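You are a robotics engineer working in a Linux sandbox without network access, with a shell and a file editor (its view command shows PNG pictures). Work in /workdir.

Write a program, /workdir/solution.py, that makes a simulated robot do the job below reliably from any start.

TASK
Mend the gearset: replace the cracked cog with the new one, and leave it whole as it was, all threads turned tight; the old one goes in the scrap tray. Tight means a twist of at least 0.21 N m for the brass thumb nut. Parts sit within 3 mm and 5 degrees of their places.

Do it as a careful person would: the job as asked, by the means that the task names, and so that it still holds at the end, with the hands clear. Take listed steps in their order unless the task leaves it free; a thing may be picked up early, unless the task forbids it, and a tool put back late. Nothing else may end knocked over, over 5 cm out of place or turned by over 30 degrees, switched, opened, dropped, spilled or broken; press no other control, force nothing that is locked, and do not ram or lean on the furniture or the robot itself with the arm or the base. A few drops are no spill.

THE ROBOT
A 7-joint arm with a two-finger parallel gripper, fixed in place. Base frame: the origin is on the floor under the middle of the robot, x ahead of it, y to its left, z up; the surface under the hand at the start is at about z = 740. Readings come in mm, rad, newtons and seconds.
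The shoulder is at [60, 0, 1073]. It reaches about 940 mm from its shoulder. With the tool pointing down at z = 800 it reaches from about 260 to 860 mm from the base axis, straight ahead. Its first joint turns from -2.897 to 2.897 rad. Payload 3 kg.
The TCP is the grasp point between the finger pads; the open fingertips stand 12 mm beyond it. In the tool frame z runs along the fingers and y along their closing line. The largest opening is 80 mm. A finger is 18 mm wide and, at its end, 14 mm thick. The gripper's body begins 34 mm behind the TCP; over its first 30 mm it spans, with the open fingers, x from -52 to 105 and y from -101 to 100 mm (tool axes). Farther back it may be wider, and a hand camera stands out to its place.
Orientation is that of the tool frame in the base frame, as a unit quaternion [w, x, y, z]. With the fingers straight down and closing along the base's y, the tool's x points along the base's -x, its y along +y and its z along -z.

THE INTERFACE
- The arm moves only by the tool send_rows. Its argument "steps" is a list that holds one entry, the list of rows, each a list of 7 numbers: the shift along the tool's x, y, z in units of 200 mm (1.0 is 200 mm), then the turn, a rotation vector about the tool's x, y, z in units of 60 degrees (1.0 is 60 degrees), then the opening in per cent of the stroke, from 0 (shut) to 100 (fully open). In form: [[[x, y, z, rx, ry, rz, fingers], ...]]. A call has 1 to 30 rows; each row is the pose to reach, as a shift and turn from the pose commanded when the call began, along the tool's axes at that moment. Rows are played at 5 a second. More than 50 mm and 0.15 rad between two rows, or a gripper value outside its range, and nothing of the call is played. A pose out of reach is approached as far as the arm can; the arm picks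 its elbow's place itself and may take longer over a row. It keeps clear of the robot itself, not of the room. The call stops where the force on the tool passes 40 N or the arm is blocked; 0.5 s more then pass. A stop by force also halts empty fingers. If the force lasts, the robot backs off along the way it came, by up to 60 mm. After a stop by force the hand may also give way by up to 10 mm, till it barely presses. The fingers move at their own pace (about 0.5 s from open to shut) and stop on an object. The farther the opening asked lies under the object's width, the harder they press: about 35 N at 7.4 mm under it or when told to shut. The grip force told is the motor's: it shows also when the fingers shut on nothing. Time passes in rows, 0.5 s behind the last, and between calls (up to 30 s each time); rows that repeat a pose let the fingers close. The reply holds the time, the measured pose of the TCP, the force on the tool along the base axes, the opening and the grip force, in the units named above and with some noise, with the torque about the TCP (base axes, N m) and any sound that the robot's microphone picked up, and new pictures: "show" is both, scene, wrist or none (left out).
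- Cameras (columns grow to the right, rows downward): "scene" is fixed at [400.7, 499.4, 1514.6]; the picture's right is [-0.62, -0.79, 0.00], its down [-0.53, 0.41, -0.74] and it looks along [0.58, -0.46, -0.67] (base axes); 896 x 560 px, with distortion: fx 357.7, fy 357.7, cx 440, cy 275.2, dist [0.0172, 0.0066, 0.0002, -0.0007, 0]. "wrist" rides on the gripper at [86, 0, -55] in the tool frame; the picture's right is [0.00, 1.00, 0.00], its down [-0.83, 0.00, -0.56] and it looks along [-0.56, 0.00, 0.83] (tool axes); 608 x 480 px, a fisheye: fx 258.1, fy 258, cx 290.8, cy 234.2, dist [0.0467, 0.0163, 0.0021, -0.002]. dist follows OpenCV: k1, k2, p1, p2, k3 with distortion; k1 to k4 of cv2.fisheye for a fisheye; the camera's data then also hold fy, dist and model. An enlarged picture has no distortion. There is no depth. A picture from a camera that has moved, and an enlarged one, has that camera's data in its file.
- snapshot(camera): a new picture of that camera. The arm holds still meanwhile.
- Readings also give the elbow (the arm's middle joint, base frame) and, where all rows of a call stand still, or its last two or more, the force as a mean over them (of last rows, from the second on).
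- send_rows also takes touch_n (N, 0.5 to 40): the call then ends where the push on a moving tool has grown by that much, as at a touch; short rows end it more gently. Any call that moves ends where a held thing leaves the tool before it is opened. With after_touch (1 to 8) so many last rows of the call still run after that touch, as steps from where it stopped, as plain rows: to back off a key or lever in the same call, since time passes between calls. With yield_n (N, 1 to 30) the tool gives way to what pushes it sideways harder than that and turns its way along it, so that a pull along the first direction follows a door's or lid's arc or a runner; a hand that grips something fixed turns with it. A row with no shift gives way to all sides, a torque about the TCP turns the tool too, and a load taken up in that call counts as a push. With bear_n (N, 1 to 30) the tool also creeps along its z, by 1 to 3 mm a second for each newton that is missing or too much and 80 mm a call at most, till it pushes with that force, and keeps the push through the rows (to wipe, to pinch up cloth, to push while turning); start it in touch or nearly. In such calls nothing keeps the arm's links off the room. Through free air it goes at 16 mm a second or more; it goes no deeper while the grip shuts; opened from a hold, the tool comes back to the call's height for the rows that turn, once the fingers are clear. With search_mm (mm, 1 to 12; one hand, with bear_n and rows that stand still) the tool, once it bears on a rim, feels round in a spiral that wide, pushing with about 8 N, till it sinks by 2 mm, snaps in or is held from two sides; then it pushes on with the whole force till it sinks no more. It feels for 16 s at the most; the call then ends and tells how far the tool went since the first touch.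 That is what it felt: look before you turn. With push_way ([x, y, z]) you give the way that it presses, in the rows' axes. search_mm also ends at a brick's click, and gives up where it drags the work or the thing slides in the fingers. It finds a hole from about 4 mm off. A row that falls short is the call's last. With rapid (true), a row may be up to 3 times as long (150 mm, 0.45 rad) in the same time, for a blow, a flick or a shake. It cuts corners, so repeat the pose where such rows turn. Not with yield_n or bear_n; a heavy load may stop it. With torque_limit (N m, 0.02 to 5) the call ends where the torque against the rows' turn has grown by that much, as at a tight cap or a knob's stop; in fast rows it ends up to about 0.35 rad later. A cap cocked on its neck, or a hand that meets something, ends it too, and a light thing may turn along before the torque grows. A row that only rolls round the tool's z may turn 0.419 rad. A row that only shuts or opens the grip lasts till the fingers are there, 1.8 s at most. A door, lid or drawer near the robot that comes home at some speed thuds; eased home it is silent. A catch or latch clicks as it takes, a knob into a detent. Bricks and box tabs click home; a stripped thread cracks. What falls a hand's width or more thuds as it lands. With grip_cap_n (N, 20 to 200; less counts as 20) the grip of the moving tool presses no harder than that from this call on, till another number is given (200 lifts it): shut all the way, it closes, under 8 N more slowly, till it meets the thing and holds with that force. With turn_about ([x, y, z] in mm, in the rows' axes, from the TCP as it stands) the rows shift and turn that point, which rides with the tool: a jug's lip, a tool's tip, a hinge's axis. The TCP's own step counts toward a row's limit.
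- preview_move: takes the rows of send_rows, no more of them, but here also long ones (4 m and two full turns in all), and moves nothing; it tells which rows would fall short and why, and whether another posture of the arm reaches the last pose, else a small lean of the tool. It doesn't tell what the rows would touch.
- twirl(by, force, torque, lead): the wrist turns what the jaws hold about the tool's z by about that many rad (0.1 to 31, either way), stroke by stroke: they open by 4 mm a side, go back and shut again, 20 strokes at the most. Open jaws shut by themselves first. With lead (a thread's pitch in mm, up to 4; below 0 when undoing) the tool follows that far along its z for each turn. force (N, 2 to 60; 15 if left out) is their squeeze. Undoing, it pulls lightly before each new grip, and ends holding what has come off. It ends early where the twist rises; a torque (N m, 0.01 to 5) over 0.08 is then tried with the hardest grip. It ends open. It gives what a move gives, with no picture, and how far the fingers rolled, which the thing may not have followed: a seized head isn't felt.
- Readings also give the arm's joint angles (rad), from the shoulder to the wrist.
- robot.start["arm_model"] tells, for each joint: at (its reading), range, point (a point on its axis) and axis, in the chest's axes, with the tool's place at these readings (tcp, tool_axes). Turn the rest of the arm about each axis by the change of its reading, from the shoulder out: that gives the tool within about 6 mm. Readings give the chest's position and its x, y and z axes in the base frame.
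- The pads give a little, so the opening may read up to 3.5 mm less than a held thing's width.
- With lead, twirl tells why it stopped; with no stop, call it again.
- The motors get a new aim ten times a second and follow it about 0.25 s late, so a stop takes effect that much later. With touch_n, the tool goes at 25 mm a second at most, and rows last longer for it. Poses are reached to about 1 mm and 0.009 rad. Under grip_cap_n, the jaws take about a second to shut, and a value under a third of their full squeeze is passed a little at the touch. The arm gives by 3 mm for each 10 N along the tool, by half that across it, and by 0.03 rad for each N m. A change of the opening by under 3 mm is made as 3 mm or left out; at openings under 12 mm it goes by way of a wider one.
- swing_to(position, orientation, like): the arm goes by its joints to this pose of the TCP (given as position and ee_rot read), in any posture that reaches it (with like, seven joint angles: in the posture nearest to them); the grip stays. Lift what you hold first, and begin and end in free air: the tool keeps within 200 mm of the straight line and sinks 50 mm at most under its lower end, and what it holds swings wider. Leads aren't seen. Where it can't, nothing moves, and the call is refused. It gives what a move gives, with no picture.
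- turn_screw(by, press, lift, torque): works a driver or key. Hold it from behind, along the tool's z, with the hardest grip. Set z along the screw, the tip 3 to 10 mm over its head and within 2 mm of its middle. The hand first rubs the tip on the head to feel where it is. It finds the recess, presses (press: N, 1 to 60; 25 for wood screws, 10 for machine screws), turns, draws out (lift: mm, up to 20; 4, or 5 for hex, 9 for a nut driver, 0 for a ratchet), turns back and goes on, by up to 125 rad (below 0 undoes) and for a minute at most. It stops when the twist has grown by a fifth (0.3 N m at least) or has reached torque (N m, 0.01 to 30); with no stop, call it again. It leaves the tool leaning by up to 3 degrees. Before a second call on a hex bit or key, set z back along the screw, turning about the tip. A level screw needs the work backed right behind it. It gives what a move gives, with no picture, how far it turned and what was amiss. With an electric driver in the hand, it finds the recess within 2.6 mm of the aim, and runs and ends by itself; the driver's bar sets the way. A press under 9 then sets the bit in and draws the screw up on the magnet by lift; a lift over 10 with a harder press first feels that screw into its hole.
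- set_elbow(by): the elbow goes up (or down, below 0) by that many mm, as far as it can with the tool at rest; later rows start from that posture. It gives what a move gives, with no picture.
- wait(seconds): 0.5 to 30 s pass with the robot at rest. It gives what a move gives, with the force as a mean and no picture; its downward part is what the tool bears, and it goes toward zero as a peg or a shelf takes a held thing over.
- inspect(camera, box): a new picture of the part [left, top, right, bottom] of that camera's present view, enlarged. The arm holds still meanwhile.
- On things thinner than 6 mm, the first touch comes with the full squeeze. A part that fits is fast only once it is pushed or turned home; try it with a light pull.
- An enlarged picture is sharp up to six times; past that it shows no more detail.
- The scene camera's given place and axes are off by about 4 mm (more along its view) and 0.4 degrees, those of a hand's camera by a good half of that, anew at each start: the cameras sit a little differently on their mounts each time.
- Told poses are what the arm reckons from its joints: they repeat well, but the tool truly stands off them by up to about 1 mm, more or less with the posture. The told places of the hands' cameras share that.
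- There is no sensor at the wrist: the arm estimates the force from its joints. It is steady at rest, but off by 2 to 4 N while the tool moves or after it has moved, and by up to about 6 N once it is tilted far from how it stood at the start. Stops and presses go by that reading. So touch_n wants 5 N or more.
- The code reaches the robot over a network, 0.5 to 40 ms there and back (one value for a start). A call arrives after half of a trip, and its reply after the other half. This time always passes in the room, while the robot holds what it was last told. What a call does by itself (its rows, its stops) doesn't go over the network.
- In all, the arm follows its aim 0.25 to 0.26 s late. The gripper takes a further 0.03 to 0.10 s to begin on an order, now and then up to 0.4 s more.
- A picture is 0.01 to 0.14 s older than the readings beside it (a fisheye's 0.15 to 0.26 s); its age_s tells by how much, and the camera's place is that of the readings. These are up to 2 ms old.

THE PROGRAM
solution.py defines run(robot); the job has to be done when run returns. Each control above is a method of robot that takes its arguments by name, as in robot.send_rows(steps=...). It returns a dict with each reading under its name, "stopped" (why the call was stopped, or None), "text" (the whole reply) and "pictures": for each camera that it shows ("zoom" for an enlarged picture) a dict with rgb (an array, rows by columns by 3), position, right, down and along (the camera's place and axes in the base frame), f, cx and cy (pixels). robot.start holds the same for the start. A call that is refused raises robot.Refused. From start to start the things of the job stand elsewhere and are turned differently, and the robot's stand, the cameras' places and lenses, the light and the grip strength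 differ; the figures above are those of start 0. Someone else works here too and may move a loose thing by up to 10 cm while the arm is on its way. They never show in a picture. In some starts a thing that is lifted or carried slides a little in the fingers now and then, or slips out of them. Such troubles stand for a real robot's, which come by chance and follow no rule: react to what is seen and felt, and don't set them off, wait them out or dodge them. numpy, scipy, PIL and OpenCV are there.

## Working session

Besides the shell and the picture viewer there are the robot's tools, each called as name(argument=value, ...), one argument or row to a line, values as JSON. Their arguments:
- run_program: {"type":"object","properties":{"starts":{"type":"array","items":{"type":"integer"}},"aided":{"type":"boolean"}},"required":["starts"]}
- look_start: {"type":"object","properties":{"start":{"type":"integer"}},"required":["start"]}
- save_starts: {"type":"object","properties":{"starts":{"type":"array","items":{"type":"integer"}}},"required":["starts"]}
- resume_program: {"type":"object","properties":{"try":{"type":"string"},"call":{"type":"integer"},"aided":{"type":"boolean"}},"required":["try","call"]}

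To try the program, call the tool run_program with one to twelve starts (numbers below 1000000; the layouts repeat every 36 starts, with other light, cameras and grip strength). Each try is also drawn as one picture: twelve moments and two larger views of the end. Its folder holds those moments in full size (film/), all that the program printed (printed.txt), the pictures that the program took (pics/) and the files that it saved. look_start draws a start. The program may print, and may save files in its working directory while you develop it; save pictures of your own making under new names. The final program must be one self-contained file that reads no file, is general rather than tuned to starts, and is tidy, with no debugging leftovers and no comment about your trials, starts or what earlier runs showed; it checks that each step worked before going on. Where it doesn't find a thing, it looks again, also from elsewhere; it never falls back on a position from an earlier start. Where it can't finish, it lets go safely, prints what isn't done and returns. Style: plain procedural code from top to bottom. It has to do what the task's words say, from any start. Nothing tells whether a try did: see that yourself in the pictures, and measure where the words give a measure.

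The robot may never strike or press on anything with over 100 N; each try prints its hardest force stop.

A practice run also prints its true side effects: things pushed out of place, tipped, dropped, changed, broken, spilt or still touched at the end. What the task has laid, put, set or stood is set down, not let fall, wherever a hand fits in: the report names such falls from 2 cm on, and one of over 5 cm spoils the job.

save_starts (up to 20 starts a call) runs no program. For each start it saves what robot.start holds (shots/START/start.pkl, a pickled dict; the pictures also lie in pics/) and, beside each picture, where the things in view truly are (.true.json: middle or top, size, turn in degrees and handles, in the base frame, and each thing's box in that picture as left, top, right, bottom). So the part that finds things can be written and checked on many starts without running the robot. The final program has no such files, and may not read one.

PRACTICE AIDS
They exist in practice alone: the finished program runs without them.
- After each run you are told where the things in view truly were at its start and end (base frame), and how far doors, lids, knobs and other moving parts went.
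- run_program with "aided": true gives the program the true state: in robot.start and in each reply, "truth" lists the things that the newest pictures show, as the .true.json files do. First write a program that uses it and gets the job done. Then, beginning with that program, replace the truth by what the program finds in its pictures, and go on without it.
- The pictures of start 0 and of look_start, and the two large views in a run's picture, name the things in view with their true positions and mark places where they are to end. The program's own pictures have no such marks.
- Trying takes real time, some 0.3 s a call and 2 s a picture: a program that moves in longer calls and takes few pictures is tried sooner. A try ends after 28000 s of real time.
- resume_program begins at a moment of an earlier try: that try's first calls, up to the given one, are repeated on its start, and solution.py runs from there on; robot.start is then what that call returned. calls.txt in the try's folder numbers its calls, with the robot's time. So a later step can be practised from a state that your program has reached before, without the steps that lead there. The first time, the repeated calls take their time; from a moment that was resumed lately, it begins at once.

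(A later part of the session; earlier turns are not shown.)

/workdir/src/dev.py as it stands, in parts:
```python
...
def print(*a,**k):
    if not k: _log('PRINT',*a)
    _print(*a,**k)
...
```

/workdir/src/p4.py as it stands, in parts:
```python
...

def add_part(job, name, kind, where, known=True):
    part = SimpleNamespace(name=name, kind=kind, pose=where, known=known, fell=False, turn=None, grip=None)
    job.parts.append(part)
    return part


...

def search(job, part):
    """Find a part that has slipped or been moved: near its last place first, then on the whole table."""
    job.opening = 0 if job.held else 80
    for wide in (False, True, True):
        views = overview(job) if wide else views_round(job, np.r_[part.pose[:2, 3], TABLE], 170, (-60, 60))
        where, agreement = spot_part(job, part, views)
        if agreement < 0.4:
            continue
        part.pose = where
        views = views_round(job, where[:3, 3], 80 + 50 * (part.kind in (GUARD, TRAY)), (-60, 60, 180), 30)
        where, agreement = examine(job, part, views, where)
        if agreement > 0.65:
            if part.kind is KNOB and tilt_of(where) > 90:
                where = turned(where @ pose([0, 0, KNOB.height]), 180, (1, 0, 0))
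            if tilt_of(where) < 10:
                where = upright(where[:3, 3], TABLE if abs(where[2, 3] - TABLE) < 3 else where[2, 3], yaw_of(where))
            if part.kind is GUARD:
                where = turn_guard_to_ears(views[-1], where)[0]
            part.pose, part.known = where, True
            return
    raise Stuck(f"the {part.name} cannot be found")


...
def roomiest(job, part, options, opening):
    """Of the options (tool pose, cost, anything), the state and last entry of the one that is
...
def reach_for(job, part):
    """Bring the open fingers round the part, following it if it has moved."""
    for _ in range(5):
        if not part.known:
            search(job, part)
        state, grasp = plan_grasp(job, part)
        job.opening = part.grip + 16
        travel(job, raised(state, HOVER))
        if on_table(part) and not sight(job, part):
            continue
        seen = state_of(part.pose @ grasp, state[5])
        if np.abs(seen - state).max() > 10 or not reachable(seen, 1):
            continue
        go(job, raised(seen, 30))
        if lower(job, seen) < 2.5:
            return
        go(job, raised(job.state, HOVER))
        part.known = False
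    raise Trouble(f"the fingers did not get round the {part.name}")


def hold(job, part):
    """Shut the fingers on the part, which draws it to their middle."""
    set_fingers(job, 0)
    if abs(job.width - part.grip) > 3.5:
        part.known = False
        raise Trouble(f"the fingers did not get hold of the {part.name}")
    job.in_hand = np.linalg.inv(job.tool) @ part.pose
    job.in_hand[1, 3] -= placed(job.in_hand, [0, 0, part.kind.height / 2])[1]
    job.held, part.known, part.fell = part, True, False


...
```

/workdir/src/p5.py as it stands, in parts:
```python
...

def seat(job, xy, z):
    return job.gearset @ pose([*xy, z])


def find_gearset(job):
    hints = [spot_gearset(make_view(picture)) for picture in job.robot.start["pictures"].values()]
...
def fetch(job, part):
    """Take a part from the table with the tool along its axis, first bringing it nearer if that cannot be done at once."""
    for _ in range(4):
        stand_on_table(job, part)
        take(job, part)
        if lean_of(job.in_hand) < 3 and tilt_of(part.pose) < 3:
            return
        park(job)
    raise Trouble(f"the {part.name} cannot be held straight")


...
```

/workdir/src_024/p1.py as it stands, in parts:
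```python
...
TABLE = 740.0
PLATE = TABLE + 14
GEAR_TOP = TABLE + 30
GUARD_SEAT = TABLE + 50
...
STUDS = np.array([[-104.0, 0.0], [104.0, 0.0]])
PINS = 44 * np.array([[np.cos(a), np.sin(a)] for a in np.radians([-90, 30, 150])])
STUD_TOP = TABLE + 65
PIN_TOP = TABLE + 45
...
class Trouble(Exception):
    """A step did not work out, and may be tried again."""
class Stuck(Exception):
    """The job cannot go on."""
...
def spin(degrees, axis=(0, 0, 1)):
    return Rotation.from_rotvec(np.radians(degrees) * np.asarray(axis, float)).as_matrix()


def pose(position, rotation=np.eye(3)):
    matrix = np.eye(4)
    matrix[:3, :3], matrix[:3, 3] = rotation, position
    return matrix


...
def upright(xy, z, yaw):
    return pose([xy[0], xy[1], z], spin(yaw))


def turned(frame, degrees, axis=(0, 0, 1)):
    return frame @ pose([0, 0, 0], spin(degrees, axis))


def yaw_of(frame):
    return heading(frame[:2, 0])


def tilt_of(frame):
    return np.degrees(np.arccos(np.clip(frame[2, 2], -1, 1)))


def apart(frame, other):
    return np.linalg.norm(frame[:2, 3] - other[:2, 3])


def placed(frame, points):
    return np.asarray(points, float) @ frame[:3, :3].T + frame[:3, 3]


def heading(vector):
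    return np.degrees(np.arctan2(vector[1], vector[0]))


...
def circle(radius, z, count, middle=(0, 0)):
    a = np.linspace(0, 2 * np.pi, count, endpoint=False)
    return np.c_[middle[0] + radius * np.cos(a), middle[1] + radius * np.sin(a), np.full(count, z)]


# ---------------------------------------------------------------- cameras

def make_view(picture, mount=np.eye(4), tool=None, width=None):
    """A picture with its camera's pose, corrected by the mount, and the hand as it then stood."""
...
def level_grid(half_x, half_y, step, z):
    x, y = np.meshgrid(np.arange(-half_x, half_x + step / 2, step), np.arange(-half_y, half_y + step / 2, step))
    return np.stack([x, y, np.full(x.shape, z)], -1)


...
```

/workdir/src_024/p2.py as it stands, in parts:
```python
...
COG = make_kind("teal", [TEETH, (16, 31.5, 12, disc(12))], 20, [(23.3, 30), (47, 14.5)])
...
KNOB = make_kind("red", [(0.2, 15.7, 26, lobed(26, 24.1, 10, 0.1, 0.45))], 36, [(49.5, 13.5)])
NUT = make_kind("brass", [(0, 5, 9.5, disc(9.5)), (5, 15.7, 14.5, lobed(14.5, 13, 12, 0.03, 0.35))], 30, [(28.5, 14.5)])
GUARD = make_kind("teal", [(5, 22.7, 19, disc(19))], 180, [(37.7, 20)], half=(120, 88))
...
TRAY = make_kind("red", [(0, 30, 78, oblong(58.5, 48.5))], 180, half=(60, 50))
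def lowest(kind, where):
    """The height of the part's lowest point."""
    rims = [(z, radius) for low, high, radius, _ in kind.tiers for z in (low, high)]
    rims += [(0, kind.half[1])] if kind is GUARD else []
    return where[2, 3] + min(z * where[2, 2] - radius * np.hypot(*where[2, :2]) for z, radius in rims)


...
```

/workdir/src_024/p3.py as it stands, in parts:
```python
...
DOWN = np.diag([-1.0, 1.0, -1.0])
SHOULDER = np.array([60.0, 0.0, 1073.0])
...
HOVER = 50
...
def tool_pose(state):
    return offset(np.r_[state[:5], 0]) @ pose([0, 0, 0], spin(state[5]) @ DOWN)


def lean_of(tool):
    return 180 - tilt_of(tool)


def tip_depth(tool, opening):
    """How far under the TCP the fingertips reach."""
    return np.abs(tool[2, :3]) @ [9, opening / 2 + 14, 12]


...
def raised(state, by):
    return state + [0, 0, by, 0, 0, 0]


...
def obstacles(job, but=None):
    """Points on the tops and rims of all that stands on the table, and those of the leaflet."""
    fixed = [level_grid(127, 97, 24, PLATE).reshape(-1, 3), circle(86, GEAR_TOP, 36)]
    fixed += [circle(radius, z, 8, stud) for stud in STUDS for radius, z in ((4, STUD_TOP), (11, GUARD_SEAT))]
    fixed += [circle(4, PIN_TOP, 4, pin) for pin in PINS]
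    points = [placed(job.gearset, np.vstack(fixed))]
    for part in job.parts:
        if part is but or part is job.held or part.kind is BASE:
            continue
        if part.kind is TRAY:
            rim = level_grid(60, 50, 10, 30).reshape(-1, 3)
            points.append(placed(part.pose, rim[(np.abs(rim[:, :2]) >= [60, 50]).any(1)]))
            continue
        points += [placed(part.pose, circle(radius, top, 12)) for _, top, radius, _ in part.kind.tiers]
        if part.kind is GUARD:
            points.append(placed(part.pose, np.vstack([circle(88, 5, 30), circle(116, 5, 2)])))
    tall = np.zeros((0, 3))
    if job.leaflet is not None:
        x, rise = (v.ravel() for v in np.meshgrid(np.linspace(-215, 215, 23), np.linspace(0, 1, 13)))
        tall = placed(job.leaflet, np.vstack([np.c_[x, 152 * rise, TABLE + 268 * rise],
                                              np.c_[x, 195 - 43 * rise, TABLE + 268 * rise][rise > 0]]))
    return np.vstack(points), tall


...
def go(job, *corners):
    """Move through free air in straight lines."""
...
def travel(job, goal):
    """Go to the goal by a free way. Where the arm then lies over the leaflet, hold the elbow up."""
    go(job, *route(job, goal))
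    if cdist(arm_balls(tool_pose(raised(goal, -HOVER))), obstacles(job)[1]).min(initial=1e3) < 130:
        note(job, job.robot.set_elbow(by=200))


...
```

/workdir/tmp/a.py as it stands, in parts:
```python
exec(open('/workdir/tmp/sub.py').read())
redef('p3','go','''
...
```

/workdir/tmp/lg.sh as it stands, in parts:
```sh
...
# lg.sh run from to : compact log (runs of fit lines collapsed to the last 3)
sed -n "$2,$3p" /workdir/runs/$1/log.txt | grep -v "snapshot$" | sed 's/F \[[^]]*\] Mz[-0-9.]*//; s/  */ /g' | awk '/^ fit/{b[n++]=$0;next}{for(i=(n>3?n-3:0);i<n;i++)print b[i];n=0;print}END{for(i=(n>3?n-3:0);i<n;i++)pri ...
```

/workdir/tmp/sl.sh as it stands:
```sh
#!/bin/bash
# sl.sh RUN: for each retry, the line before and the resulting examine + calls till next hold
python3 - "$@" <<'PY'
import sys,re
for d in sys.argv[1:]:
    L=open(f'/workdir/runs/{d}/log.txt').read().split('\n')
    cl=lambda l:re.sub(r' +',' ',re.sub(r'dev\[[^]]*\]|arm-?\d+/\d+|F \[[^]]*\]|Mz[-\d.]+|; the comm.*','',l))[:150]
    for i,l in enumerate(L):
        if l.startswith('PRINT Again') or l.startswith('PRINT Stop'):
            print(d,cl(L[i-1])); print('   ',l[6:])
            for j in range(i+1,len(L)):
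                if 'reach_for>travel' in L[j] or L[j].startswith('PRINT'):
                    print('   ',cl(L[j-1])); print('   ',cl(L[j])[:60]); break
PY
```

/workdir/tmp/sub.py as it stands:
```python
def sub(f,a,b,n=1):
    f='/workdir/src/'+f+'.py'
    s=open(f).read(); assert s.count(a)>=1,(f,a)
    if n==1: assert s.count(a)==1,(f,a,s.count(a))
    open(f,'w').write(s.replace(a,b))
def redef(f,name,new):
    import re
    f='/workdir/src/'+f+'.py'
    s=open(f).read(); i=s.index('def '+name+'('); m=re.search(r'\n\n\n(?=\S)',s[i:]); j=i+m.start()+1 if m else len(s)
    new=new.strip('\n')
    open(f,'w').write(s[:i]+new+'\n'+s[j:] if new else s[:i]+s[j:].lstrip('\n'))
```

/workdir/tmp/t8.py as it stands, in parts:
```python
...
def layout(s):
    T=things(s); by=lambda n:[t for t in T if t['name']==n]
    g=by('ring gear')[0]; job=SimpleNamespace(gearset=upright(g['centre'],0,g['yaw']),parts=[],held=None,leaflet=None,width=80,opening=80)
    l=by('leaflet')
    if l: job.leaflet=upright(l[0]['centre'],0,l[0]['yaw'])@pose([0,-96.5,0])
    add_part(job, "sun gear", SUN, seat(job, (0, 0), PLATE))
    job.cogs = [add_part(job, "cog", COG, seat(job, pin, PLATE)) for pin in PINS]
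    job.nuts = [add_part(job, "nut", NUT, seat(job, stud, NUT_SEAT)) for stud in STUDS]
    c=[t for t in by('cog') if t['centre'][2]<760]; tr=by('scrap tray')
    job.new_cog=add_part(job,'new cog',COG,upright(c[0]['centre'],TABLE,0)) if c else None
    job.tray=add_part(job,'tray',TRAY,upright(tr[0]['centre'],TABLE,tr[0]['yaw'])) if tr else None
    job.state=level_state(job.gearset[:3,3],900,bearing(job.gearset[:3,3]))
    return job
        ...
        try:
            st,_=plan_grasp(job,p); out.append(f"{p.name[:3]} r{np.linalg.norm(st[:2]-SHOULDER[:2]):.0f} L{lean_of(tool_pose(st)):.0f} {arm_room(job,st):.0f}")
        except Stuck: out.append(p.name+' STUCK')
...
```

run_program(
  starts=[19,20,21,22,23,24,25,29],
  aided=true,
)

```text
start 19: the program ran to its end; ended at 1155 s after 310 calls; force stops 0; side effects: none; picture: runs/026_start19/film.png
truly, at the start (base frame, mm): ring gear middle [488.0, 622.0, 762.0], turned -45.0 degrees; sun gear middle [488.0, 622.0, 792.0], turned -45.0 degrees; cog middle [401.0, 386.0, 756.0], turned 126.0 degrees; cog middle [530.0, 611.0, 770.0], turned -15.0 degrees; cog middle [477.0, 665.0, 770.0], turned 105.0 degrees; clear guard middle [488.0, 622.0, 801.0], turned -45.0 degrees; brass thumb nut middle [414.0, 696.0, 803.0], turned -45.0 degrees; brass thumb nut middle [561.0, 549.0, 803.0], turned -45.0 degrees; red hand knob middle [488.0, 622.0, 823.0], turned -45.0 degrees; cracked cog middle [457.0, 591.0, 770.0], turned -135.0 degrees; scrap tray top [771.0, 384.0, 744.0], turned -78.0 degrees
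truly, at the end (base frame, mm): ring gear middle [488.0, 622.0, 762.0], turned -45.0 degrees; sun gear middle [488.0, 623.0, 792.0], turned -46.0 degrees; cog middle [457.0, 591.0, 770.0], turned 148.0 degrees; cog middle [530.0, 611.0, 770.0], turned -15.0 degrees; cog middle [477.0, 665.0, 770.0], turned 105.0 degrees; clear guard middle [488.0, 622.0, 801.0], turned -45.0 degrees; brass thumb nut middle [414.0, 696.0, 803.0], turned -41.0 degrees; brass thumb nut middle [561.0, 549.0, 803.0], turned -157.0 degrees; red hand knob middle [488.0, 623.0, 823.0], turned -46.0 degrees; cracked cog middle [767.0, 369.0, 760.0], turned -170.0 degrees; scrap tray top [771.0, 384.0, 744.0], turned -78.0 degrees; leaflet middle [649.0, 801.0, 873.0], turned -44.0 degrees
The gearset is mended and the cracked cog is in the scrap tray.
drops 3
calls 310 sim 1154.7

start 20: the program ran to its end; ended at 1542 s after 442 calls; force stops 0; side effects: none; picture: runs/026_start20/film.png
truly, at the start (base frame, mm): ring gear middle [635.0, 245.0, 762.0], turned -90.0 degrees; sun gear middle [635.0, 245.0, 792.0], turned -90.0 degrees; cog middle [554.0, 479.0, 756.0], turned 178.0 degrees; cog middle [657.0, 207.0, 770.0], turned -60.0 degrees; cog middle [657.0, 283.0, 770.0], turned 60.0 degrees; clear guard middle [635.0, 245.0, 801.0], turned -90.0 degrees; brass thumb nut middle [635.0, 349.0, 803.0], turned -90.0 degrees; brass thumb nut middle [635.0, 141.0, 803.0], turned -90.0 degrees; red hand knob middle [635.0, 245.0, 823.0], turned -90.0 degrees; cracked cog middle [591.0, 245.0, 770.0], turned -180.0 degrees; scrap tray top [661.0, -16.0, 744.0], turned -112.0 degrees
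truly, at the end (base frame, mm): ring gear middle [635.0, 245.0, 762.0], turned -90.0 degrees; sun gear middle [635.0, 245.0, 792.0], turned -89.0 degrees; cog middle [591.0, 245.0, 770.0], turned -180.0 degrees; cog middle [657.0, 207.0, 770.0], turned -60.0 degrees; cog middle [657.0, 283.0, 770.0], turned 60.0 degrees; clear guard middle [635.0, 245.0, 801.0], turned -90.0 degrees; brass thumb nut middle [635.0, 349.0, 803.0], turned -147.0 degrees; brass thumb nut middle [635.0, 141.0, 803.0], turned -42.0 degrees; red hand knob middle [635.0, 245.0, 823.0], turned -90.0 degrees; cracked cog middle [663.0, -14.0, 760.0], turned 74.0 degrees; scrap tray top [661.0, -16.0, 744.0], turned -112.0 degrees; leaflet middle [856.0, 213.0, 873.0], turned -93.0 degrees; scrap tray middle [661.0, -16.0, 755.0], turned -112.0 degrees
The gearset is mended and the cracked cog is in the scrap tray.
drops 7
calls 442 sim 1542.1

start 21: the program ran to its end; ended at 2269 s after 968 calls; force stops 0; side effects: none; picture: runs/026_start21/film.png
truly, at the start (base frame, mm): ring gear middle [735.0, 195.0, 762.0], turned -90.0 degrees; sun gear middle [735.0, 195.0, 792.0], turned -90.0 degrees; cog middle [591.0, 371.0, 756.0], turned -41.0 degrees; cog middle [757.0, 157.0, 770.0], turned -60.0 degrees; cog middle [757.0, 233.0, 770.0], turned 60.0 degrees; clear guard middle [735.0, 195.0, 801.0], turned -90.0 degrees; brass thumb nut middle [735.0, 299.0, 803.0], turned -90.0 degrees; brass thumb nut middle [735.0, 91.0, 803.0], turned -90.0 degrees; red hand knob middle [735.0, 195.0, 823.0], turned -90.0 degrees; cracked cog middle [691.0, 195.0, 770.0], turned 180.0 degrees; scrap tray top [879.0, -108.0, 744.0], turned -64.0 degrees
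truly, at the end (base frame, mm): ring gear middle [735.0, 195.0, 762.0], turned -90.0 degrees; sun gear middle [735.0, 195.0, 792.0], turned -90.0 degrees; cog middle [691.0, 195.0, 770.0], turned 120.0 degrees; cog middle [757.0, 157.0, 770.0], turned -60.0 degrees; cog middle [757.0, 233.0, 770.0], turned 60.0 degrees; clear guard middle [736.0, 195.0, 801.0], turned -90.0 degrees; brass thumb nut middle [770.0, 353.0, 748.0], turned -147.0 degrees; brass thumb nut middle [649.0, 21.0, 748.0], turned 9.0 degrees; red hand knob middle [704.0, -37.0, 748.0], turned -85.0 degrees; cracked cog middle [864.0, -98.0, 760.0], turned 6.0 degrees; scrap tray top [879.0, -108.0, 744.0], turned -64.0 degrees; leaflet middle [963.0, 231.0, 873.0], turned -85.0 degrees
Again: the fingers did not get round the nut.
Again: the fingers did not get round the nut.
Again: the fingers did not get round the nut.
Again: the fingers did not get round the nut.
Again: the fingers did not get round the nut.
Again: the fingers did not get round the nut.
Again: the fingers did not get round the nut.
Stopped: a step went wrong too often. Not done: tighten the first nut; tighten the second nut; press the knob on.
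drops 4
calls 968 sim 2268.9

start 22: the program ran to its end; ended at 1355 s after 386 calls; force stops 1, the hardest at 40 N; side effects: none; picture: runs/026_start22/film.png
truly, at the start (base frame, mm): ring gear middle [635.0, 245.0, 762.0], turned -90.0 degrees; sun gear middle [635.0, 245.0, 792.0], turned -90.0 degrees; cog middle [591.0, 516.0, 756.0], turned -166.0 degrees; cog middle [657.0, 207.0, 770.0], turned -60.0 degrees; cog middle [657.0, 283.0, 770.0], turned 60.0 degrees; clear guard middle [635.0, 245.0, 801.0], turned -90.0 degrees; brass thumb nut middle [635.0, 349.0, 803.0], turned -90.0 degrees; brass thumb nut middle [635.0, 141.0, 803.0], turned -90.0 degrees; red hand knob middle [635.0, 245.0, 823.0], turned -90.0 degrees; cracked cog middle [591.0, 245.0, 770.0], turned -180.0 degrees; scrap tray top [610.0, -41.0, 744.0], turned -75.0 degrees
truly, at the end (base frame, mm): ring gear middle [635.0, 245.0, 762.0], turned -90.0 degrees; sun gear middle [635.0, 245.0, 792.0], turned -91.0 degrees; cog middle [591.0, 245.0, 770.0], turned -157.0 degrees; cog middle [657.0, 207.0, 770.0], turned -60.0 degrees; cog middle [657.0, 283.0, 770.0], turned 60.0 degrees; clear guard middle [636.0, 246.0, 801.0], turned -90.0 degrees; brass thumb nut middle [635.0, 349.0, 803.0], turned -143.0 degrees; brass thumb nut middle [635.0, 141.0, 803.0], turned -27.0 degrees; red hand knob middle [635.0, 245.0, 823.0], turned -90.0 degrees; cracked cog middle [610.0, -41.0, 760.0], turned 161.0 degrees; scrap tray top [610.0, -41.0, 744.0], turned -75.0 degrees; leaflet middle [864.0, 221.0, 873.0], turned -85.0 degrees; scrap tray middle [610.0, -41.0, 755.0], turned -75.0 degrees
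The gearset is mended and the cracked cog is in the scrap tray.
drops 4
calls 386 sim 1355.5

start 23: the program ran to its end; ended at 347 s after 76 calls; force stops 0; side effects: none; picture: runs/026_start23/film.png
truly, at the start (base frame, mm): ring gear middle [635.0, 245.0, 762.0], turned -90.0 degrees; sun gear middle [635.0, 245.0, 792.0], turned -90.0 degrees; cog middle [471.0, 390.0, 756.0], turned 62.0 degrees; cog middle [657.0, 283.0, 770.0], turned 60.0 degrees; clear guard middle [635.0, 245.0, 801.0], turned -90.0 degrees; brass thumb nut middle [635.0, 349.0, 803.0], turned -90.0 degrees; brass thumb nut middle [635.0, 141.0, 803.0], turned -90.0 degrees; red hand knob middle [635.0, 245.0, 823.0], turned -90.0 degrees; cracked cog middle [591.0, 245.0, 770.0], turned 180.0 degrees; scrap tray top [772.0, -47.0, 744.0], turned -89.0 degrees
truly, at the end (base frame, mm): ring gear middle [635.0, 245.0, 762.0], turned -90.0 degrees; sun gear middle [635.0, 245.0, 792.0], turned -90.0 degrees; cog middle [471.0, 390.0, 756.0], turned 62.0 degrees; cog middle [657.0, 207.0, 770.0], turned -60.0 degrees; cog middle [657.0, 283.0, 770.0], turned 60.0 degrees; clear guard middle [635.0, 245.0, 801.0], turned -90.0 degrees; brass thumb nut middle [579.0, 432.0, 755.0], turned 85.0 degrees; brass thumb nut middle [635.0, 141.0, 803.0], turned -90.0 degrees; red hand knob middle [588.0, 471.0, 748.0], turned -54.0 degrees; cracked cog middle [591.0, 245.0, 770.0], turned 180.0 degrees; scrap tray top [772.0, -47.0, 744.0], turned -89.0 degrees; leaflet middle [868.0, 259.0, 873.0], turned -90.0 degrees
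Stopped: the hand cannot get at the nut. Not done: undo the first nut; undo the second nut; lift off the guard; tell which cog is cracked; put the cracked cog in the scrap tray; fit the new cog; put the guard back; tighten the first nut; tighten the second nut; press the knob on.
drops 1
calls 76 sim 347.1

start 24: the program ran to its end; ended at 1468 s after 465 calls; force stops 0; side effects: none; picture: runs/026_start24/film.png
truly, at the start (base frame, mm): ring gear middle [452.0, 587.0, 762.0], turned -45.0 degrees; sun gear middle [452.0, 587.0, 792.0], turned -45.0 degrees; cog middle [267.0, 697.0, 756.0], turned 97.0 degrees; cog middle [495.0, 576.0, 770.0], turned -15.0 degrees; cog middle [441.0, 629.0, 770.0], turned 105.0 degrees; clear guard middle [452.0, 587.0, 801.0], turned -45.0 degrees; brass thumb nut middle [379.0, 661.0, 803.0], turned -45.0 degrees; brass thumb nut middle [526.0, 513.0, 803.0], turned -45.0 degrees; red hand knob middle [452.0, 587.0, 823.0], turned -45.0 degrees; cracked cog middle [421.0, 556.0, 770.0], turned -135.0 degrees; scrap tray top [630.0, 336.0, 744.0], turned -15.0 degrees
truly, at the end (base frame, mm): ring gear middle [453.0, 587.0, 762.0], turned -45.0 degrees; sun gear middle [453.0, 587.0, 792.0], turned -47.0 degrees; cog middle [422.0, 556.0, 770.0], turned 87.0 degrees; cog middle [495.0, 576.0, 770.0], turned -15.0 degrees; cog middle [441.0, 630.0, 770.0], turned 106.0 degrees; clear guard middle [454.0, 587.0, 801.0], turned -45.0 degrees; brass thumb nut middle [379.0, 661.0, 803.0], turned 80.0 degrees; brass thumb nut middle [526.0, 513.0, 803.0], turned -6.0 degrees; red hand knob middle [453.0, 587.0, 823.0], turned -46.0 degrees; cracked cog middle [631.0, 336.0, 760.0], turned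 -122.0 degrees; scrap tray top [630.0, 336.0, 744.0], turned -15.0 degrees; leaflet middle [629.0, 739.0, 873.0], turned -41.0 degrees
The gearset is mended and the cracked cog is in the scrap tray.
drops 7
calls 465 sim 1467.7

start 25: the program ran to its end; ended at 744 s after 193 calls; force stops 0; side effects: none; picture: runs/026_start25/film.png
truly, at the start (base frame, mm): ring gear middle [685.0, 145.0, 762.0], turned -90.0 degrees; sun gear middle [685.0, 145.0, 792.0], turned -90.0 degrees; cog middle [545.0, 234.0, 756.0], turned -150.0 degrees; cog middle [707.0, 107.0, 770.0], turned -60.0 degrees; cog middle [707.0, 183.0, 770.0], turned 60.0 degrees; clear guard middle [685.0, 145.0, 801.0], turned -90.0 degrees; brass thumb nut middle [685.0, 249.0, 803.0], turned -90.0 degrees; brass thumb nut middle [685.0, 41.0, 803.0], turned -90.0 degrees; red hand knob middle [685.0, 145.0, 823.0], turned -90.0 degrees; cracked cog middle [641.0, 145.0, 770.0], turned 180.0 degrees; scrap tray top [799.0, -202.0, 744.0], turned -94.0 degrees
truly, at the end (base frame, mm): ring gear middle [685.0, 144.0, 762.0], turned -89.0 degrees; sun gear middle [685.0, 145.0, 792.0], turned -92.0 degrees; cog middle [545.0, 234.0, 756.0], turned -150.0 degrees; cog middle [707.0, 107.0, 770.0], turned -58.0 degrees; cog middle [707.0, 183.0, 770.0], turned 60.0 degrees; clear guard middle [429.0, -136.0, 751.0], turned -154.0 degrees; brass thumb nut middle [661.0, 369.0, 748.0], turned 3.0 degrees; brass thumb nut middle [573.0, -64.0, 748.0], turned 158.0 degrees; red hand knob middle [670.0, -80.0, 748.0], turned -88.0 degrees; cracked cog middle [663.0, 107.0, 781.0], turned 143.0 degrees; scrap tray top [799.0, -202.0, 744.0], turned -94.0 degrees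; leaflet middle [915.0, 139.0, 873.0], turned -82.0 degrees; scrap tray middle [799.0, -202.0, 755.0], turned -94.0 degrees
Stopped: the hand cannot get at the cracked cog. Not done: put the cracked cog in the scrap tray; fit the new cog; put the guard back; tighten the first nut; tighten the second nut; press the knob on.
drops 3
calls 193 sim 743.5

start 29: the program ran to its end; ended at 1998 s after 675 calls; force stops 0; side effects: none; picture: runs/026_start29/film.png
truly, at the start (base frame, mm): ring gear middle [635.0, 95.0, 762.0], turned -90.0 degrees; sun gear middle [635.0, 95.0, 792.0], turned -90.0 degrees; cog middle [552.0, 301.0, 756.0], turned -12.0 degrees; cog middle [657.0, 57.0, 770.0], turned -60.0 degrees; cog middle [657.0, 133.0, 770.0], turned 60.0 degrees; clear guard middle [635.0, 95.0, 801.0], turned -90.0 degrees; brass thumb nut middle [635.0, 199.0, 803.0], turned -90.0 degrees; brass thumb nut middle [635.0, -9.0, 803.0], turned -90.0 degrees; red hand knob middle [635.0, 95.0, 823.0], turned -90.0 degrees; cracked cog middle [591.0, 95.0, 770.0], turned -180.0 degrees; scrap tray top [676.0, -250.0, 744.0], turned -86.0 degrees
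truly, at the end (base frame, mm): ring gear middle [636.0, 95.0, 762.0], turned -90.0 degrees; sun gear middle [635.0, 95.0, 793.0], turned -90.0 degrees; cog middle [591.0, 95.0, 770.0], turned -20.0 degrees; cog middle [657.0, 57.0, 770.0], turned -60.0 degrees; cog middle [657.0, 133.0, 770.0], turned 60.0 degrees; clear guard middle [634.0, 94.0, 801.0], turned -90.0 degrees; brass thumb nut middle [635.0, 199.0, 803.0], turned 123.0 degrees; brass thumb nut middle [635.0, -9.0, 803.0], turned -30.0 degrees; red hand knob middle [635.0, 94.0, 823.0], turned -90.0 degrees; cracked cog middle [677.0, -248.0, 760.0], turned 176.0 degrees; scrap tray top [676.0, -250.0, 744.0], turned -86.0 degrees; leaflet middle [874.0, 117.0, 873.0], turned -87.0 degrees
The gearset is mended and the cracked cog is in the scrap tray.
drops 7
calls 675 sim 1997.7
```

```bash
cd /workdir
f(){ sed 's/dev\[[^]]*\]//; s/Mz[-0-9.]*//; s/; the comm.*//; s/  */ /g' | grep -v "snapshot$" | awk '/^ fit/{b[n++]=$0;next}{for(i=(n>2?n-2:0);i<n;i++)print b[i];n=0;print}' | cut -c1-165; }; n=$(grep -n "PRINT Again: the fingers did not" runs/026_start21/log.txt | head -1 | cut -d: -f1); sed -n "$((n-45)),$((n))p" runs/026_start21/log.txt | f; tmp/sl.sh 026_start23; tmp/sl.sh 026_start25 | tail -8;  grep -B3 "PRINT Stop" runs/026_start2[35]/log.txt | cut -c1-150; grep -B2 -A2 "passed\|over 40\|force on the tool pass" runs/026_start22/log.txt | f | head
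```

```text
#248 t800 take>reach_for 3 [770.4 352.9 816.4 0.2 -0.3 222.3] F [-0.2 2.7 -0.1] w44.6 arm214/227 
#249 t805 views_round>travel 22 [751.5 343.6 909.5 -0. 0.2 93.1] F [-2.4 1. 0. ] w79.7 arm276/289 
#250 t806 views_round>travel 3 [749.5 342.3 910.4 0. 0.2 86.6] F [ 0.5 2.1 -1.3] w79.7 arm279/291 
#253 t812 views_round>travel 21 [749.7 342.3 909.6 -0.2 0.1 -33.4] F [-2.1 3.1 2.2] w79.7 arm283/291 
 fit NUT x2 [770.2 353.2 741.8] tilt0/0 yaw-27.3 a=0.90 0.8s err[0.2 0.2 1.8] dyaw-0.3 tilt0
#256 t816 views_round>travel 6 [737.9 365.5 822.3 0.2 -0.2 -33.7] F [-1. -0.3 -0.7] w79.7 arm245/255 
#259 t822 views_round>travel 21 [760. 319.8 821.8 0. -0. 86.4] F [0. 1.6 0.5] w79.7 arm228/242 
#262 t828 views_round>travel 21 [750.1 343.5 822.3 0.1 -0.2 206.3] F [ 0.9 0.8 -0.9] w79.7 arm230/248 
 fit NUT x3 [770.8 353.4 760.5] tilt175/-153 yaw32.0 a=0.96 1.5s err[0.1 0.1 4.5] dyaw-1.0 tilt0
 fit NUT x3 [769.9 353. 740.3] tilt1/32 yaw-27.5 a=0.96 2.0s err[-0. 0.1 0.3] dyaw-0.5 tilt0
#265 t838 reach_for>travel 6 [769.6 352.2 804.1 0.1 0.1 222.7] F [ 0.5 2.6 -0.8] w44.6 arm208/220 
 fit NUT x1 [770.3 352.8 740. ] tilt0/0 yaw-27.3 a=0.98 0.8s err[ 0.3 -0.2 0. ] dyaw-0.3 tilt0
#268 t841 take>reach_for 2 [770.6 352.8 784.4 -0.1 -0. 222.8] F [1.2 1.1 2.3] w44.6 arm199/210 
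#269 t843 reach_for>lower 12 {'touch_n': 7} [770.9 352.4 766.2 -0.1 -0.1 222.7] F [-0.9 1.3 1.8] w44.6 arm191/201 stopped in row 10: the force on the tool changed by
#270 t844 take>reach_for 3 [770.7 353.4 816.2 -0.1 -0. 222.7] F [ 0. 1.4 -0.8] w44.6 arm214/226 
#271 t849 views_round>travel 22 [750.7 343.3 910. 0. -0. 93.1] F [ 0. 1.4 -0.8] w79.7 arm277/290 
#272 t850 views_round>travel 3 [749.9 342.2 909.4 -0.1 -0.1 86.4] F [ 0.7 4. -1.1] w79.7 arm278/291 
#275 t856 views_round>travel 21 [749.7 342.6 910.5 0.1 0.1 -33.6] F [-0.8 0.8 -0.2] w79.7 arm285/291 
 fit NUT x2 [770.1 353.4 741.3] tilt0/0 yaw-27.3 a=0.91 0.8s err[0.1 0.4 1.3] dyaw-0.3 tilt0
#278 t860 views_round>travel 6 [736.6 366. 821.1 0. 0.1 -33.7] F [ 0.2 2.3 -1. ] w79.7 arm247/255 
#281 t866 views_round>travel 21 [761.1 319.2 821.3 -0.1 -0.1 86.4] F [0.4 2.6 0.3] w79.7 arm228/241 
#284 t872 views_round>travel 21 [748.6 343.6 821. -0.1 -0.1 206.8] F [-0.7 2.9 -0.7] w79.7 arm231/248 
 fit NUT x3 [770.9 353.3 760.3] tilt174/-166 yaw32.3 a=0.96 2.3s err[0.1 0.1 4.4] dyaw-0.7 tilt0
 fit NUT x3 [769.9 352.9 740.2] tilt1/52 yaw-27.2 a=0.97 2.4s err[-0. 0. 0.2] dyaw-0.2 tilt0
#287 t884 reach_for>travel 6 [770.2 352.9 804.1 -0.2 0.2 222.6] F [1.3 2.3 0.6] w44.6 arm208/220 
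 fit NUT x1 [770.4 353.1 740. ] tilt0/0 yaw-27.4 a=0.98 1.3s err[0.4 0.1 0. ] dyaw-0.4 tilt0
#290 t888 take>reach_for 2 [770.3 352.6 784.9 0.4 0. 222.5] F [0.5 1.9 0.1] w44.6 arm199/211 
#291 t890 reach_for>lower 13 {'touch_n': 7} [770.4 353.1 766.2 -0.1 0.1 223.1] F [0.2 0.7 0.2] w44.6 arm190/201 stopped in row 10: the force on the tool changed by a
#292 t891 take>reach_for 3 [770.4 353.4 816. -0. 0.1 223.1] F [ 0. 2.4 -0.6] w44.6 arm214/226 
PRINT Again: the fingers did not get round the nut.
026_start23 #57 t288 hover_over>travel 8 [524.8 459.3 839.4 -0.3 -0.2 201.8] w33.6 
    Again: the nut left the fingers.
     fit NUT x3 [586.8 432.6 755.1] tilt91/180 yaw89.9 a=0.93 1.6s err[-0.2 0.7 -0. ] dyaw4.9 tilt90
    PRINT Stopped: the hand cannot get at the nut. Not done: und
026_start23  fit NUT x3 [586.8 432.6 755.1] tilt91/180 yaw89.9 a=0.93 1.6s err[-0.2 0.7 -0. ] dyaw4.9 tilt90
    Stopped: the hand cannot get at the nut. Not done: undo the first nut; undo the second nut; lift off the guard; tell which cog is cracked; put the cracked cog in the scrap tray; fit the new cog; put the guard back; tighten the first nut; tighten the second nut; press the knob on.
     fit COG x3 [660.1 95. 761.7] tilt23/62 yaw-22.0 a=0.90 1.4s err[-1.9 -1.4 -2.6] dyaw3.0 tilt29
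    #169 t676 reach_for>travel 22 [669.1 105.2 863.8 -9.2 -5.3 4
026_start25 #174 t684 take>lift 9 [666.4 106.3 840.8 -9.7 -6.2 33.9] w0.0 g31 stopped in row 9: the held thing left the tool
    Again: the cracked cog left the fingers.
     fit COG x3 [669. 98. 768.2] tilt43/127 yaw-1.8 a=0.83 1.6s err[-0.5 -0.3 -1.1] dyaw-4.8 tilt40
    PRINT Stopped: the hand cannot get at the cracked cog. Not d
026_start25  fit COG x3 [669. 98. 768.2] tilt43/127 yaw-1.8 a=0.83 1.6s err[-0.5 -0.3 -1.1] dyaw-4.8 tilt40
    Stopped: the hand cannot get at the cracked cog. Not done: put the cracked cog in the scrap tray; fit the new cog; put the guard back; tighten the first nut; tighten the second nut; press the knob on.
runs/026_start23/log.txt-    fit NUT x3 [582.2 429.  748.3] tilt43/145 yaw67.1 a=0.88 1.7s err[-1.2  0.1 -0.8] dyaw12.1 tilt90
runs/026_start23/log.txt-    fit NUT x3 [568.2 433.4 753.2] tilt82/-4 yaw90.2 a=0.90 1.5s err[-2.9  0.8 -0.8] dyaw5.2 tilt90
runs/026_start23/log.txt-    fit NUT x3 [586.8 432.6 755.1] tilt91/180 yaw89.9 a=0.93 1.6s err[-0.2  0.7 -0. ] dyaw4.9 tilt90
runs/026_start23/log.txt:PRINT Stopped: the hand cannot get at the nut. Not done: undo the first nut; undo the second nut; lift off the guard; tell wh
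--
runs/026_start25/log.txt-    fit COG x3 [669.   98.  768.1] tilt43/127 yaw-1.8 a=0.83 1.6s err[-0.5 -0.3 -1.1] dyaw-4.8 tilt40
runs/026_start25/log.txt-    fit COG x3 [668.9  98.  767.9] tilt42/127 yaw-23.6 a=0.83 1.5s err[-0.5 -0.4 -1.2] dyaw-6.6 tilt40
runs/026_start25/log.txt-    fit COG x3 [669.   98.  768.2] tilt43/127 yaw-1.8 a=0.83 1.6s err[-0.5 -0.3 -1.1] dyaw-4.8 tilt40
runs/026_start25/log.txt:PRINT Stopped: the hand cannot get at the cracked cog. Not done: put the cracked cog in the scrap tray; fit the new cog; put 
#184 t757 take>reach_for 2 [590. 248.1 812.9 0. -0. 180.1] F [0.9 0.3 1.3] w38.9 arm274/303 
#185 t760 reach_for>lower 13 {'touch_n': 7} [589.5 248. 782.2 0. -0. 180.1] F [0.6 1. 1.1] w38.9 arm258/288 
#186 t761 hold>set_fingers 1 [589.5 245.8 782.3 -0.2 0. 179.7] F [-0.3 0.9 0.1] w23.1 g40 arm257/289 stopped in row 1: the force on the tool passed its limit at 40 N
#187 t763 take>lift 9 [589.8 245.8 832.7 -0.2 0. 179.7] F [ 0.9 1. -0.9] w23.1 g40 arm286/313 
#188 t767 hover_over>travel 16 [609.3 -39.9 817.7 -0.2 0. 161. ] F [ 0. -0.2 -0.5] w23.1 g40 arm317/309 
```

```bash
cd /workdir; cat > tmp/e.py <<'EOF'
exec(open('/workdir/tmp/sub.py').read())
redef('p4','plan_grasp','''
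def rim_grasps(part, grip_z, from_above):
    """Tool poses in the part's frame that close on its rim, each with its cost: from above its top,
    or from any side, best so that the hand can then turn it upright."""
    kind = part.kind
    if 8 < tilt_of(part.pose) < 172:
        turns = heading(part.pose[2, :2]) + np.arange(0, 360, 30 if from_above else 180)
    else:
        turns = (90, 270) if kind is GUARD else range(0, 360, 36 if kind is KNOB else 10)
    for turn in turns:
        for pitch in range(-32, 33, 4) if from_above else range(-178, 180, 4):
            height = grip_z + from_above * 9 * abs(np.sin(np.radians(pitch)))
            grasp = turned(pose([0, 0, height], spin(turn) @ DOWN), pitch, (0, 1, 0))
            lean = lean_of(part.pose @ grasp)
            cost = 3 * abs(pitch) + lean if from_above else 4 * max(0, pitch - 46, -pitch - 22) + 0.3 * lean
            yield grasp, cost


def face_grasps(part):
    """Tool poses in the part's frame that close on its top and its underside, each with its cost."""
    for turn in range(0, 360, 10):
        for side in (-90, 90):
            grasp = pose([0, 0, part.kind.height / 2], spin(turn) @ spin(side, (1, 0, 0)))
            yield grasp, lean_of(part.pose @ grasp)


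def plan_grasp(job, part):
    """Choose the grip and the opening. Gives a state from which to take the part, if need be in
    an awkward way or with little room, and the tool's pose in the part's frame."""
    kind, ground = part.kind, lowest(part.kind, part.pose)
    (top_width, top_z), (side_width, side_z) = kind.grips[0], kind.grips[-1]
    ways = [(top_width, 3, list(rim_grasps(part, top_z, True))), (side_width, 20, list(rim_grasps(part, side_z, False)))]
    if tilt_of(part.pose) >= 35:
        ways = ways[::-1] + [(kind.height, 6, list(face_grasps(part)))]
    for spare, shunned in ((16, part.blocked), (8, part.blocked), (16, [])):
        for width, most_rise, grasps in ways:
            options = []
            for grasp, cost in grasps:
                tool = part.pose @ grasp
                rise = ground + tip_depth(tool, width + spare) + 1.2 - tool[2, 3]
                if lean_of(tool) < 52 and rise < most_rise and all(abs(tool[:3, 1] @ line) < 0.94 for line in shunned):
                    tool[2, 3] += max(rise, 0)
                    cost += 4 * (tool[:3, 1] @ job.tool[:3, 1] < 0.98)
                    options.append((tool, cost, np.linalg.inv(part.pose) @ tool))
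            best = roomiest(job, part, options, width + spare)
            if best:
                part.grip, job.opening = width, width + spare
                return best
    raise Stuck(f"the hand cannot get at the {part.name}")
''')
sub('p4','''        job.opening = part.grip + 16
        travel(job, raised(state, HOVER))
''','''        travel(job, raised(state, HOVER))
''')
sub('p4','''        go(job, raised(job.state, HOVER))
        part.known = False
    raise Trouble(f"the fingers did not get round''','''        part.blocked.append(job.tool[:3, 1])
        part.known = False
        go(job, raised(job.state, HOVER))
    raise Trouble(f"the fingers did not get round''')
sub('p4','fell=False, turn=None, grip=None)','fell=False, grip=None, blocked=[])')
sub('p4','job.held, part.known, part.fell = part, True, False','job.held, part.known, part.fell, part.blocked = part, True, False, []')
sub('p5','if lean_of(job.in_hand) < 3 and tilt_of(part.pose) < 3:','if lean_of(job.in_hand) < 3 and tilt_of(part.pose) < 3 and part.grip == part.kind.grips[0][0]:')
sub('p3','''    fixed = [level_grid(127, 97, 24, PLATE).reshape(-1, 3), circle(86, GEAR_TOP, 36)]
''','''    fixed = [border(127, 97, PLATE), border(110, 80, PLATE), circle(86, GEAR_TOP, 72), circle(66, GEAR_TOP, 48)]
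''')
sub('p3','''            rim = level_grid(60, 50, 10, 30).reshape(-1, 3)
            points.append(placed(part.pose, rim[(np.abs(rim[:, :2]) >= [60, 50]).any(1)]))
''','''            points.append(placed(part.pose, border(60, 50, 30)))
''')
sub('p3','circle(radius, top, 12))','circle(radius, top, 20))')
sub('p3','circle(88, 5, 30), circle(116, 5, 2)','circle(88, 5, 60), circle(16, 5, 12, STUDS[0]), circle(16, 5, 12, STUDS[1])')
sub('p1','''

# ---------------------------------------------------------------- cameras''','''

def border(half_x, half_y, z):
    corners = np.array([[half_x, half_y, z], [-half_x, half_y, z], [-half_x, -half_y, z], [half_x, -half_y, z]])
    return np.linspace(corners, np.roll(corners, 1, 0), half_x // 3, endpoint=False).reshape(-1, 3)


# ---------------------------------------------------------------- cameras''')
sub('p4','''                where = upright(where[:3, 3], TABLE if abs(where[2, 3] - TABLE) < 3 else where[2, 3], yaw_of(where))
''','''                where = settled(job, part.kind, where)
''')
sub('p4','''def search(job, part):''','''def settled(job, kind, where):
    """The pose of a part that stands upright: on the table, or on its pin, stud or shaft, if it is that close."""
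    for axle in PINS if kind is COG else STUDS if kind is NUT else [(0, 0)]:
        if apart(where, seat(job, axle, 0)) < 5:
            return upright(seat(job, axle, 0)[:2, 3], where[2, 3], yaw_of(where))
    return upright(where[:2, 3], TABLE if abs(where[2, 3] - TABLE) < 3 else where[2, 3], yaw_of(where))


def search(job, part):''')
sub('p5','''def seat(job, xy, z):
    return job.gearset @ pose([*xy, z])


''','')
sub('p4','''def add_part(''','''def seat(job, xy, z):
    return job.gearset @ pose([*xy, z])


def add_part(''')
EOF
python3 tmp/e.py; cat > tmp/t10.py <<'EOF'
# Monte Carlo: can fallen parts be grasped?
exec(open('/workdir/tmp/t8.py').read().split("if __name__")[0])
from collections import Counter
rng=np.random.default_rng(int(sys.argv[1])); C=Counter(); bad=[]
def surf(kind,where):
    P=np.vstack([circle(r,z,24) for lo,hi,r,_ in kind.tiers for z in np.linspace(lo,hi,3)]); return placed(where,P)
def solid(job,P,guard):
    q=placed(np.linalg.inv(job.gearset),P); r=np.hypot(q[:,0],q[:,1]); z=q[:,2]
    hit=(z<TABLE)|((np.abs(q[:,0])<127)&(np.abs(q[:,1])<97)&(z<PLATE))|((r<86)&(r>66)&(z<GEAR_TOP))
    for s in STUDS: d=np.hypot(q[:,0]-s[0],q[:,1]-s[1]); hit|=((d<11)&(z<GUARD_SEAT))|((d<4)&(z<STUD_TOP))|(guard&(d<17)&(z>790)&(z<795))
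    for s in PINS: hit|=(np.hypot(q[:,0]-s[0],q[:,1]-s[1])<4)&(z<PIN_TOP)
    hit|=guard&(r<88)&(z<795)&(z>770)
    for p in job.parts:
        u=placed(np.linalg.inv(p.pose),P)
        for lo,hi,rad,o in p.kind.tiers:
            g=o(u[:,0],u[:,1]) if p.kind is TRAY else np.hypot(u[:,0],u[:,1])-rad
            hit|=(g<0)&(u[:,2]>lo)&(u[:,2]<hi)&((g>-3)|(u[:,2]<4) if p.kind is TRAY else True)
    return hit.any()
t0=time.time()
while time.time()-t0<float(sys.argv[2]):
    s=int(rng.integers(36)); job=layout(s); job.tool=tool_pose(job.state); job.nuts and [job.parts.remove(n) for n in job.nuts]
    if job.leaflet is None: job.leaflet=job.gearset@pose([0,135,0])
    kind=[NUT,NUT,COG,COG,KNOB][rng.integers(5)]; guard=kind is not COG
    if guard: add_part(job,'guard',GUARD,seat(job,(0,0),GUARD_SEAT))
    else: job.parts.remove(job.cogs[0])
    tilt=[0,90,180][rng.integers(3 if kind is not KNOB else 2)]
    R=spin(rng.uniform(0,360))@spin(tilt,(1,0,0))
    xy=placed(job.gearset if rng.random()<.8 or job.tray is None else job.tray.pose,[rng.uniform(-170,170),rng.uniform(-140,110),0])
    w=pose([xy[0],xy[1],0],R)@pose([0,0,-kind.height/2]); w[2,3]+=850-lowest(kind,w)
    P=surf(kind,w)
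    for dz in np.arange(0,112,1.0):
        if solid(job,P-[0,0,dz+1],guard): break
    w[2,3]-=dz; g=lowest(kind,w); lv=min((740,744,754,770,795),key=lambda l:abs(l-g))
    if abs(g-lv)>1.6: continue
    if not solid(job,np.array([[xy[0],xy[1],g-2]])+circle(3,0,4),guard) and lv!=770: continue
    p=add_part(job,'x',kind,w); key=({id(NUT):'nut',id(COG):'cog',id(KNOB):'knob'}[id(kind)],tilt,lv)
    try: st,_=plan_grasp(job,p); res='ok' if job.opening-p.grip>12 else 'tight'; res='face' if p.grip==kind.height else res
    except Stuck: res='STUCK'; bad.append((s,key,placed(np.linalg.inv(job.gearset),xy)[:2].round().tolist(),round(np.linalg.norm(xy[:2]-SHOULDER[:2]))))
    C[key,res]+=1
for k in sorted({k for k,_ in C}): print(k,{r:C[k,r] for r in('ok','tight','face','STUCK') if C[k,r]},end='; ')
print(); print(bad[:25])
EOF
sed -i 's/job.state=level_state(job.gearset\[:3,3\],900,bearing(job.gearset\[:3,3\]))/&; job.tool=tool_pose(job.state)/' tmp/t8.py; OMP_NUM_THREADS=1 python3 tmp/t10.py 1 240
```

```text
('cog', 0, 740) {'ok': 34}; ('cog', 0, 754) {'ok': 26}; ('cog', 0, 770) {'ok': 38}; ('cog', 90, 740) {'ok': 25, 'tight': 1, 'face': 6, 'STUCK': 7}; ('cog', 90, 754) {'ok': 10, 'face': 6, 'STUCK': 4}; ('cog', 90, 770) {'ok': 18, 'face': 10, 'STUCK': 4}; ('cog', 180, 740) {'ok': 43, 'STUCK': 8}; ('cog', 180, 744) {'tight': 1}; ('cog', 180, 754) {'ok': 37, 'tight': 1, 'STUCK': 8}; ('cog', 180, 770) {'ok': 34, 'tight': 1}; ('knob', 0, 740) {'ok': 20, 'STUCK': 2}; ('knob', 0, 744) {'STUCK': 1}; ('knob', 0, 754) {'ok': 14, 'STUCK': 4}; ('knob', 0, 770) {'ok': 1}; ('knob', 0, 795) {'ok': 37}; ('knob', 90, 740) {'ok': 17, 'face': 13, 'STUCK': 8}; ('knob', 90, 744) {'ok': 1, 'STUCK': 1}; ('knob', 90, 754) {'ok': 6, 'face': 9, 'STUCK': 7}; ('knob', 90, 795) {'ok': 38, 'face': 8};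 ('nut', 0, 740) {'ok': 39, 'STUCK': 3}; ('nut', 0, 754) {'ok': 19, 'STUCK': 2}; ('nut', 0, 795) {'ok': 48}; ('nut', 90, 740) {'ok': 17, 'tight': 2, 'face': 8, 'STUCK': 15}; ('nut', 90, 744) {'face': 1}; ('nut', 90, 754) {'ok': 9, 'tight': 1, 'face': 8, 'STUCK': 11}; ('nut', 90, 795) {'ok': 45, 'face': 9}; ('nut', 180, 740) {'ok': 40, 'STUCK': 5}; ('nut', 180, 754) {'ok': 23, 'STUCK': 3}; ('nut', 180, 770) {'ok': 2}; ('nut', 180, 795) {'ok': 40}; 
[(34, ('nut', 180, 740), [-161.0, 48.0], 865), (26, ('cog', 90, 770), [66.0, -10.0], 705), (33, ('knob', 0, 740), [-159.0, 62.0], 686), (7, ('cog', 90, 754), [-76.0, 88.0], 733), (10, ('cog', 90, 740), [-152.0, 67.0], 878), (16, ('knob', 90, 754), [-96.0, -59.0], 797), (29, ('cog', 90, 740), [126.0, -105.0], 471), (33, ('knob', 90, 740), [-93.0, -116.0], 496), (31, ('knob', 0, 754), [112.0, 84.0], 830), (26, ('cog', 180, 754), [92.0, 36.0], 744), (26, ('nut', 90, 754), [-107.0, 67.0], 834), (34, ('nut', 180, 754), [-89.0, 60.0], 850), (10, ('cog', 90, 740), [-54.0, -130.0], 659), (1, ('nut', 90, 754), [82.0, 74.0], 701), (27, ('knob', 90, 740), [-166.0, 20.0], 845), (8, ('cog', 90, 740), [147.0, 15.0], 607), (2, ('nut', 90, 754), [91.0, -68.0], 577), (6, ('cog', 180, 740), [-82.0, -110.0], 545), (25, ('nut', 90, 740), [120.0, -122.0], 504), (34, ('cog', 90, 770), [-77.0, 31.0], 818), (10, ('cog', 90, 754), [82.0, 92.0], 841), (26, ('nut', 0, 740), [-155.0, 79.0], 866), (18, ('nut', 90, 754), [-89.0, -46.0], 668), (32, ('knob', 90, 744), [223.0, -82.0], 548), (13, ('nut', 180, 740), [-151.0, 90.0], 728)]
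```

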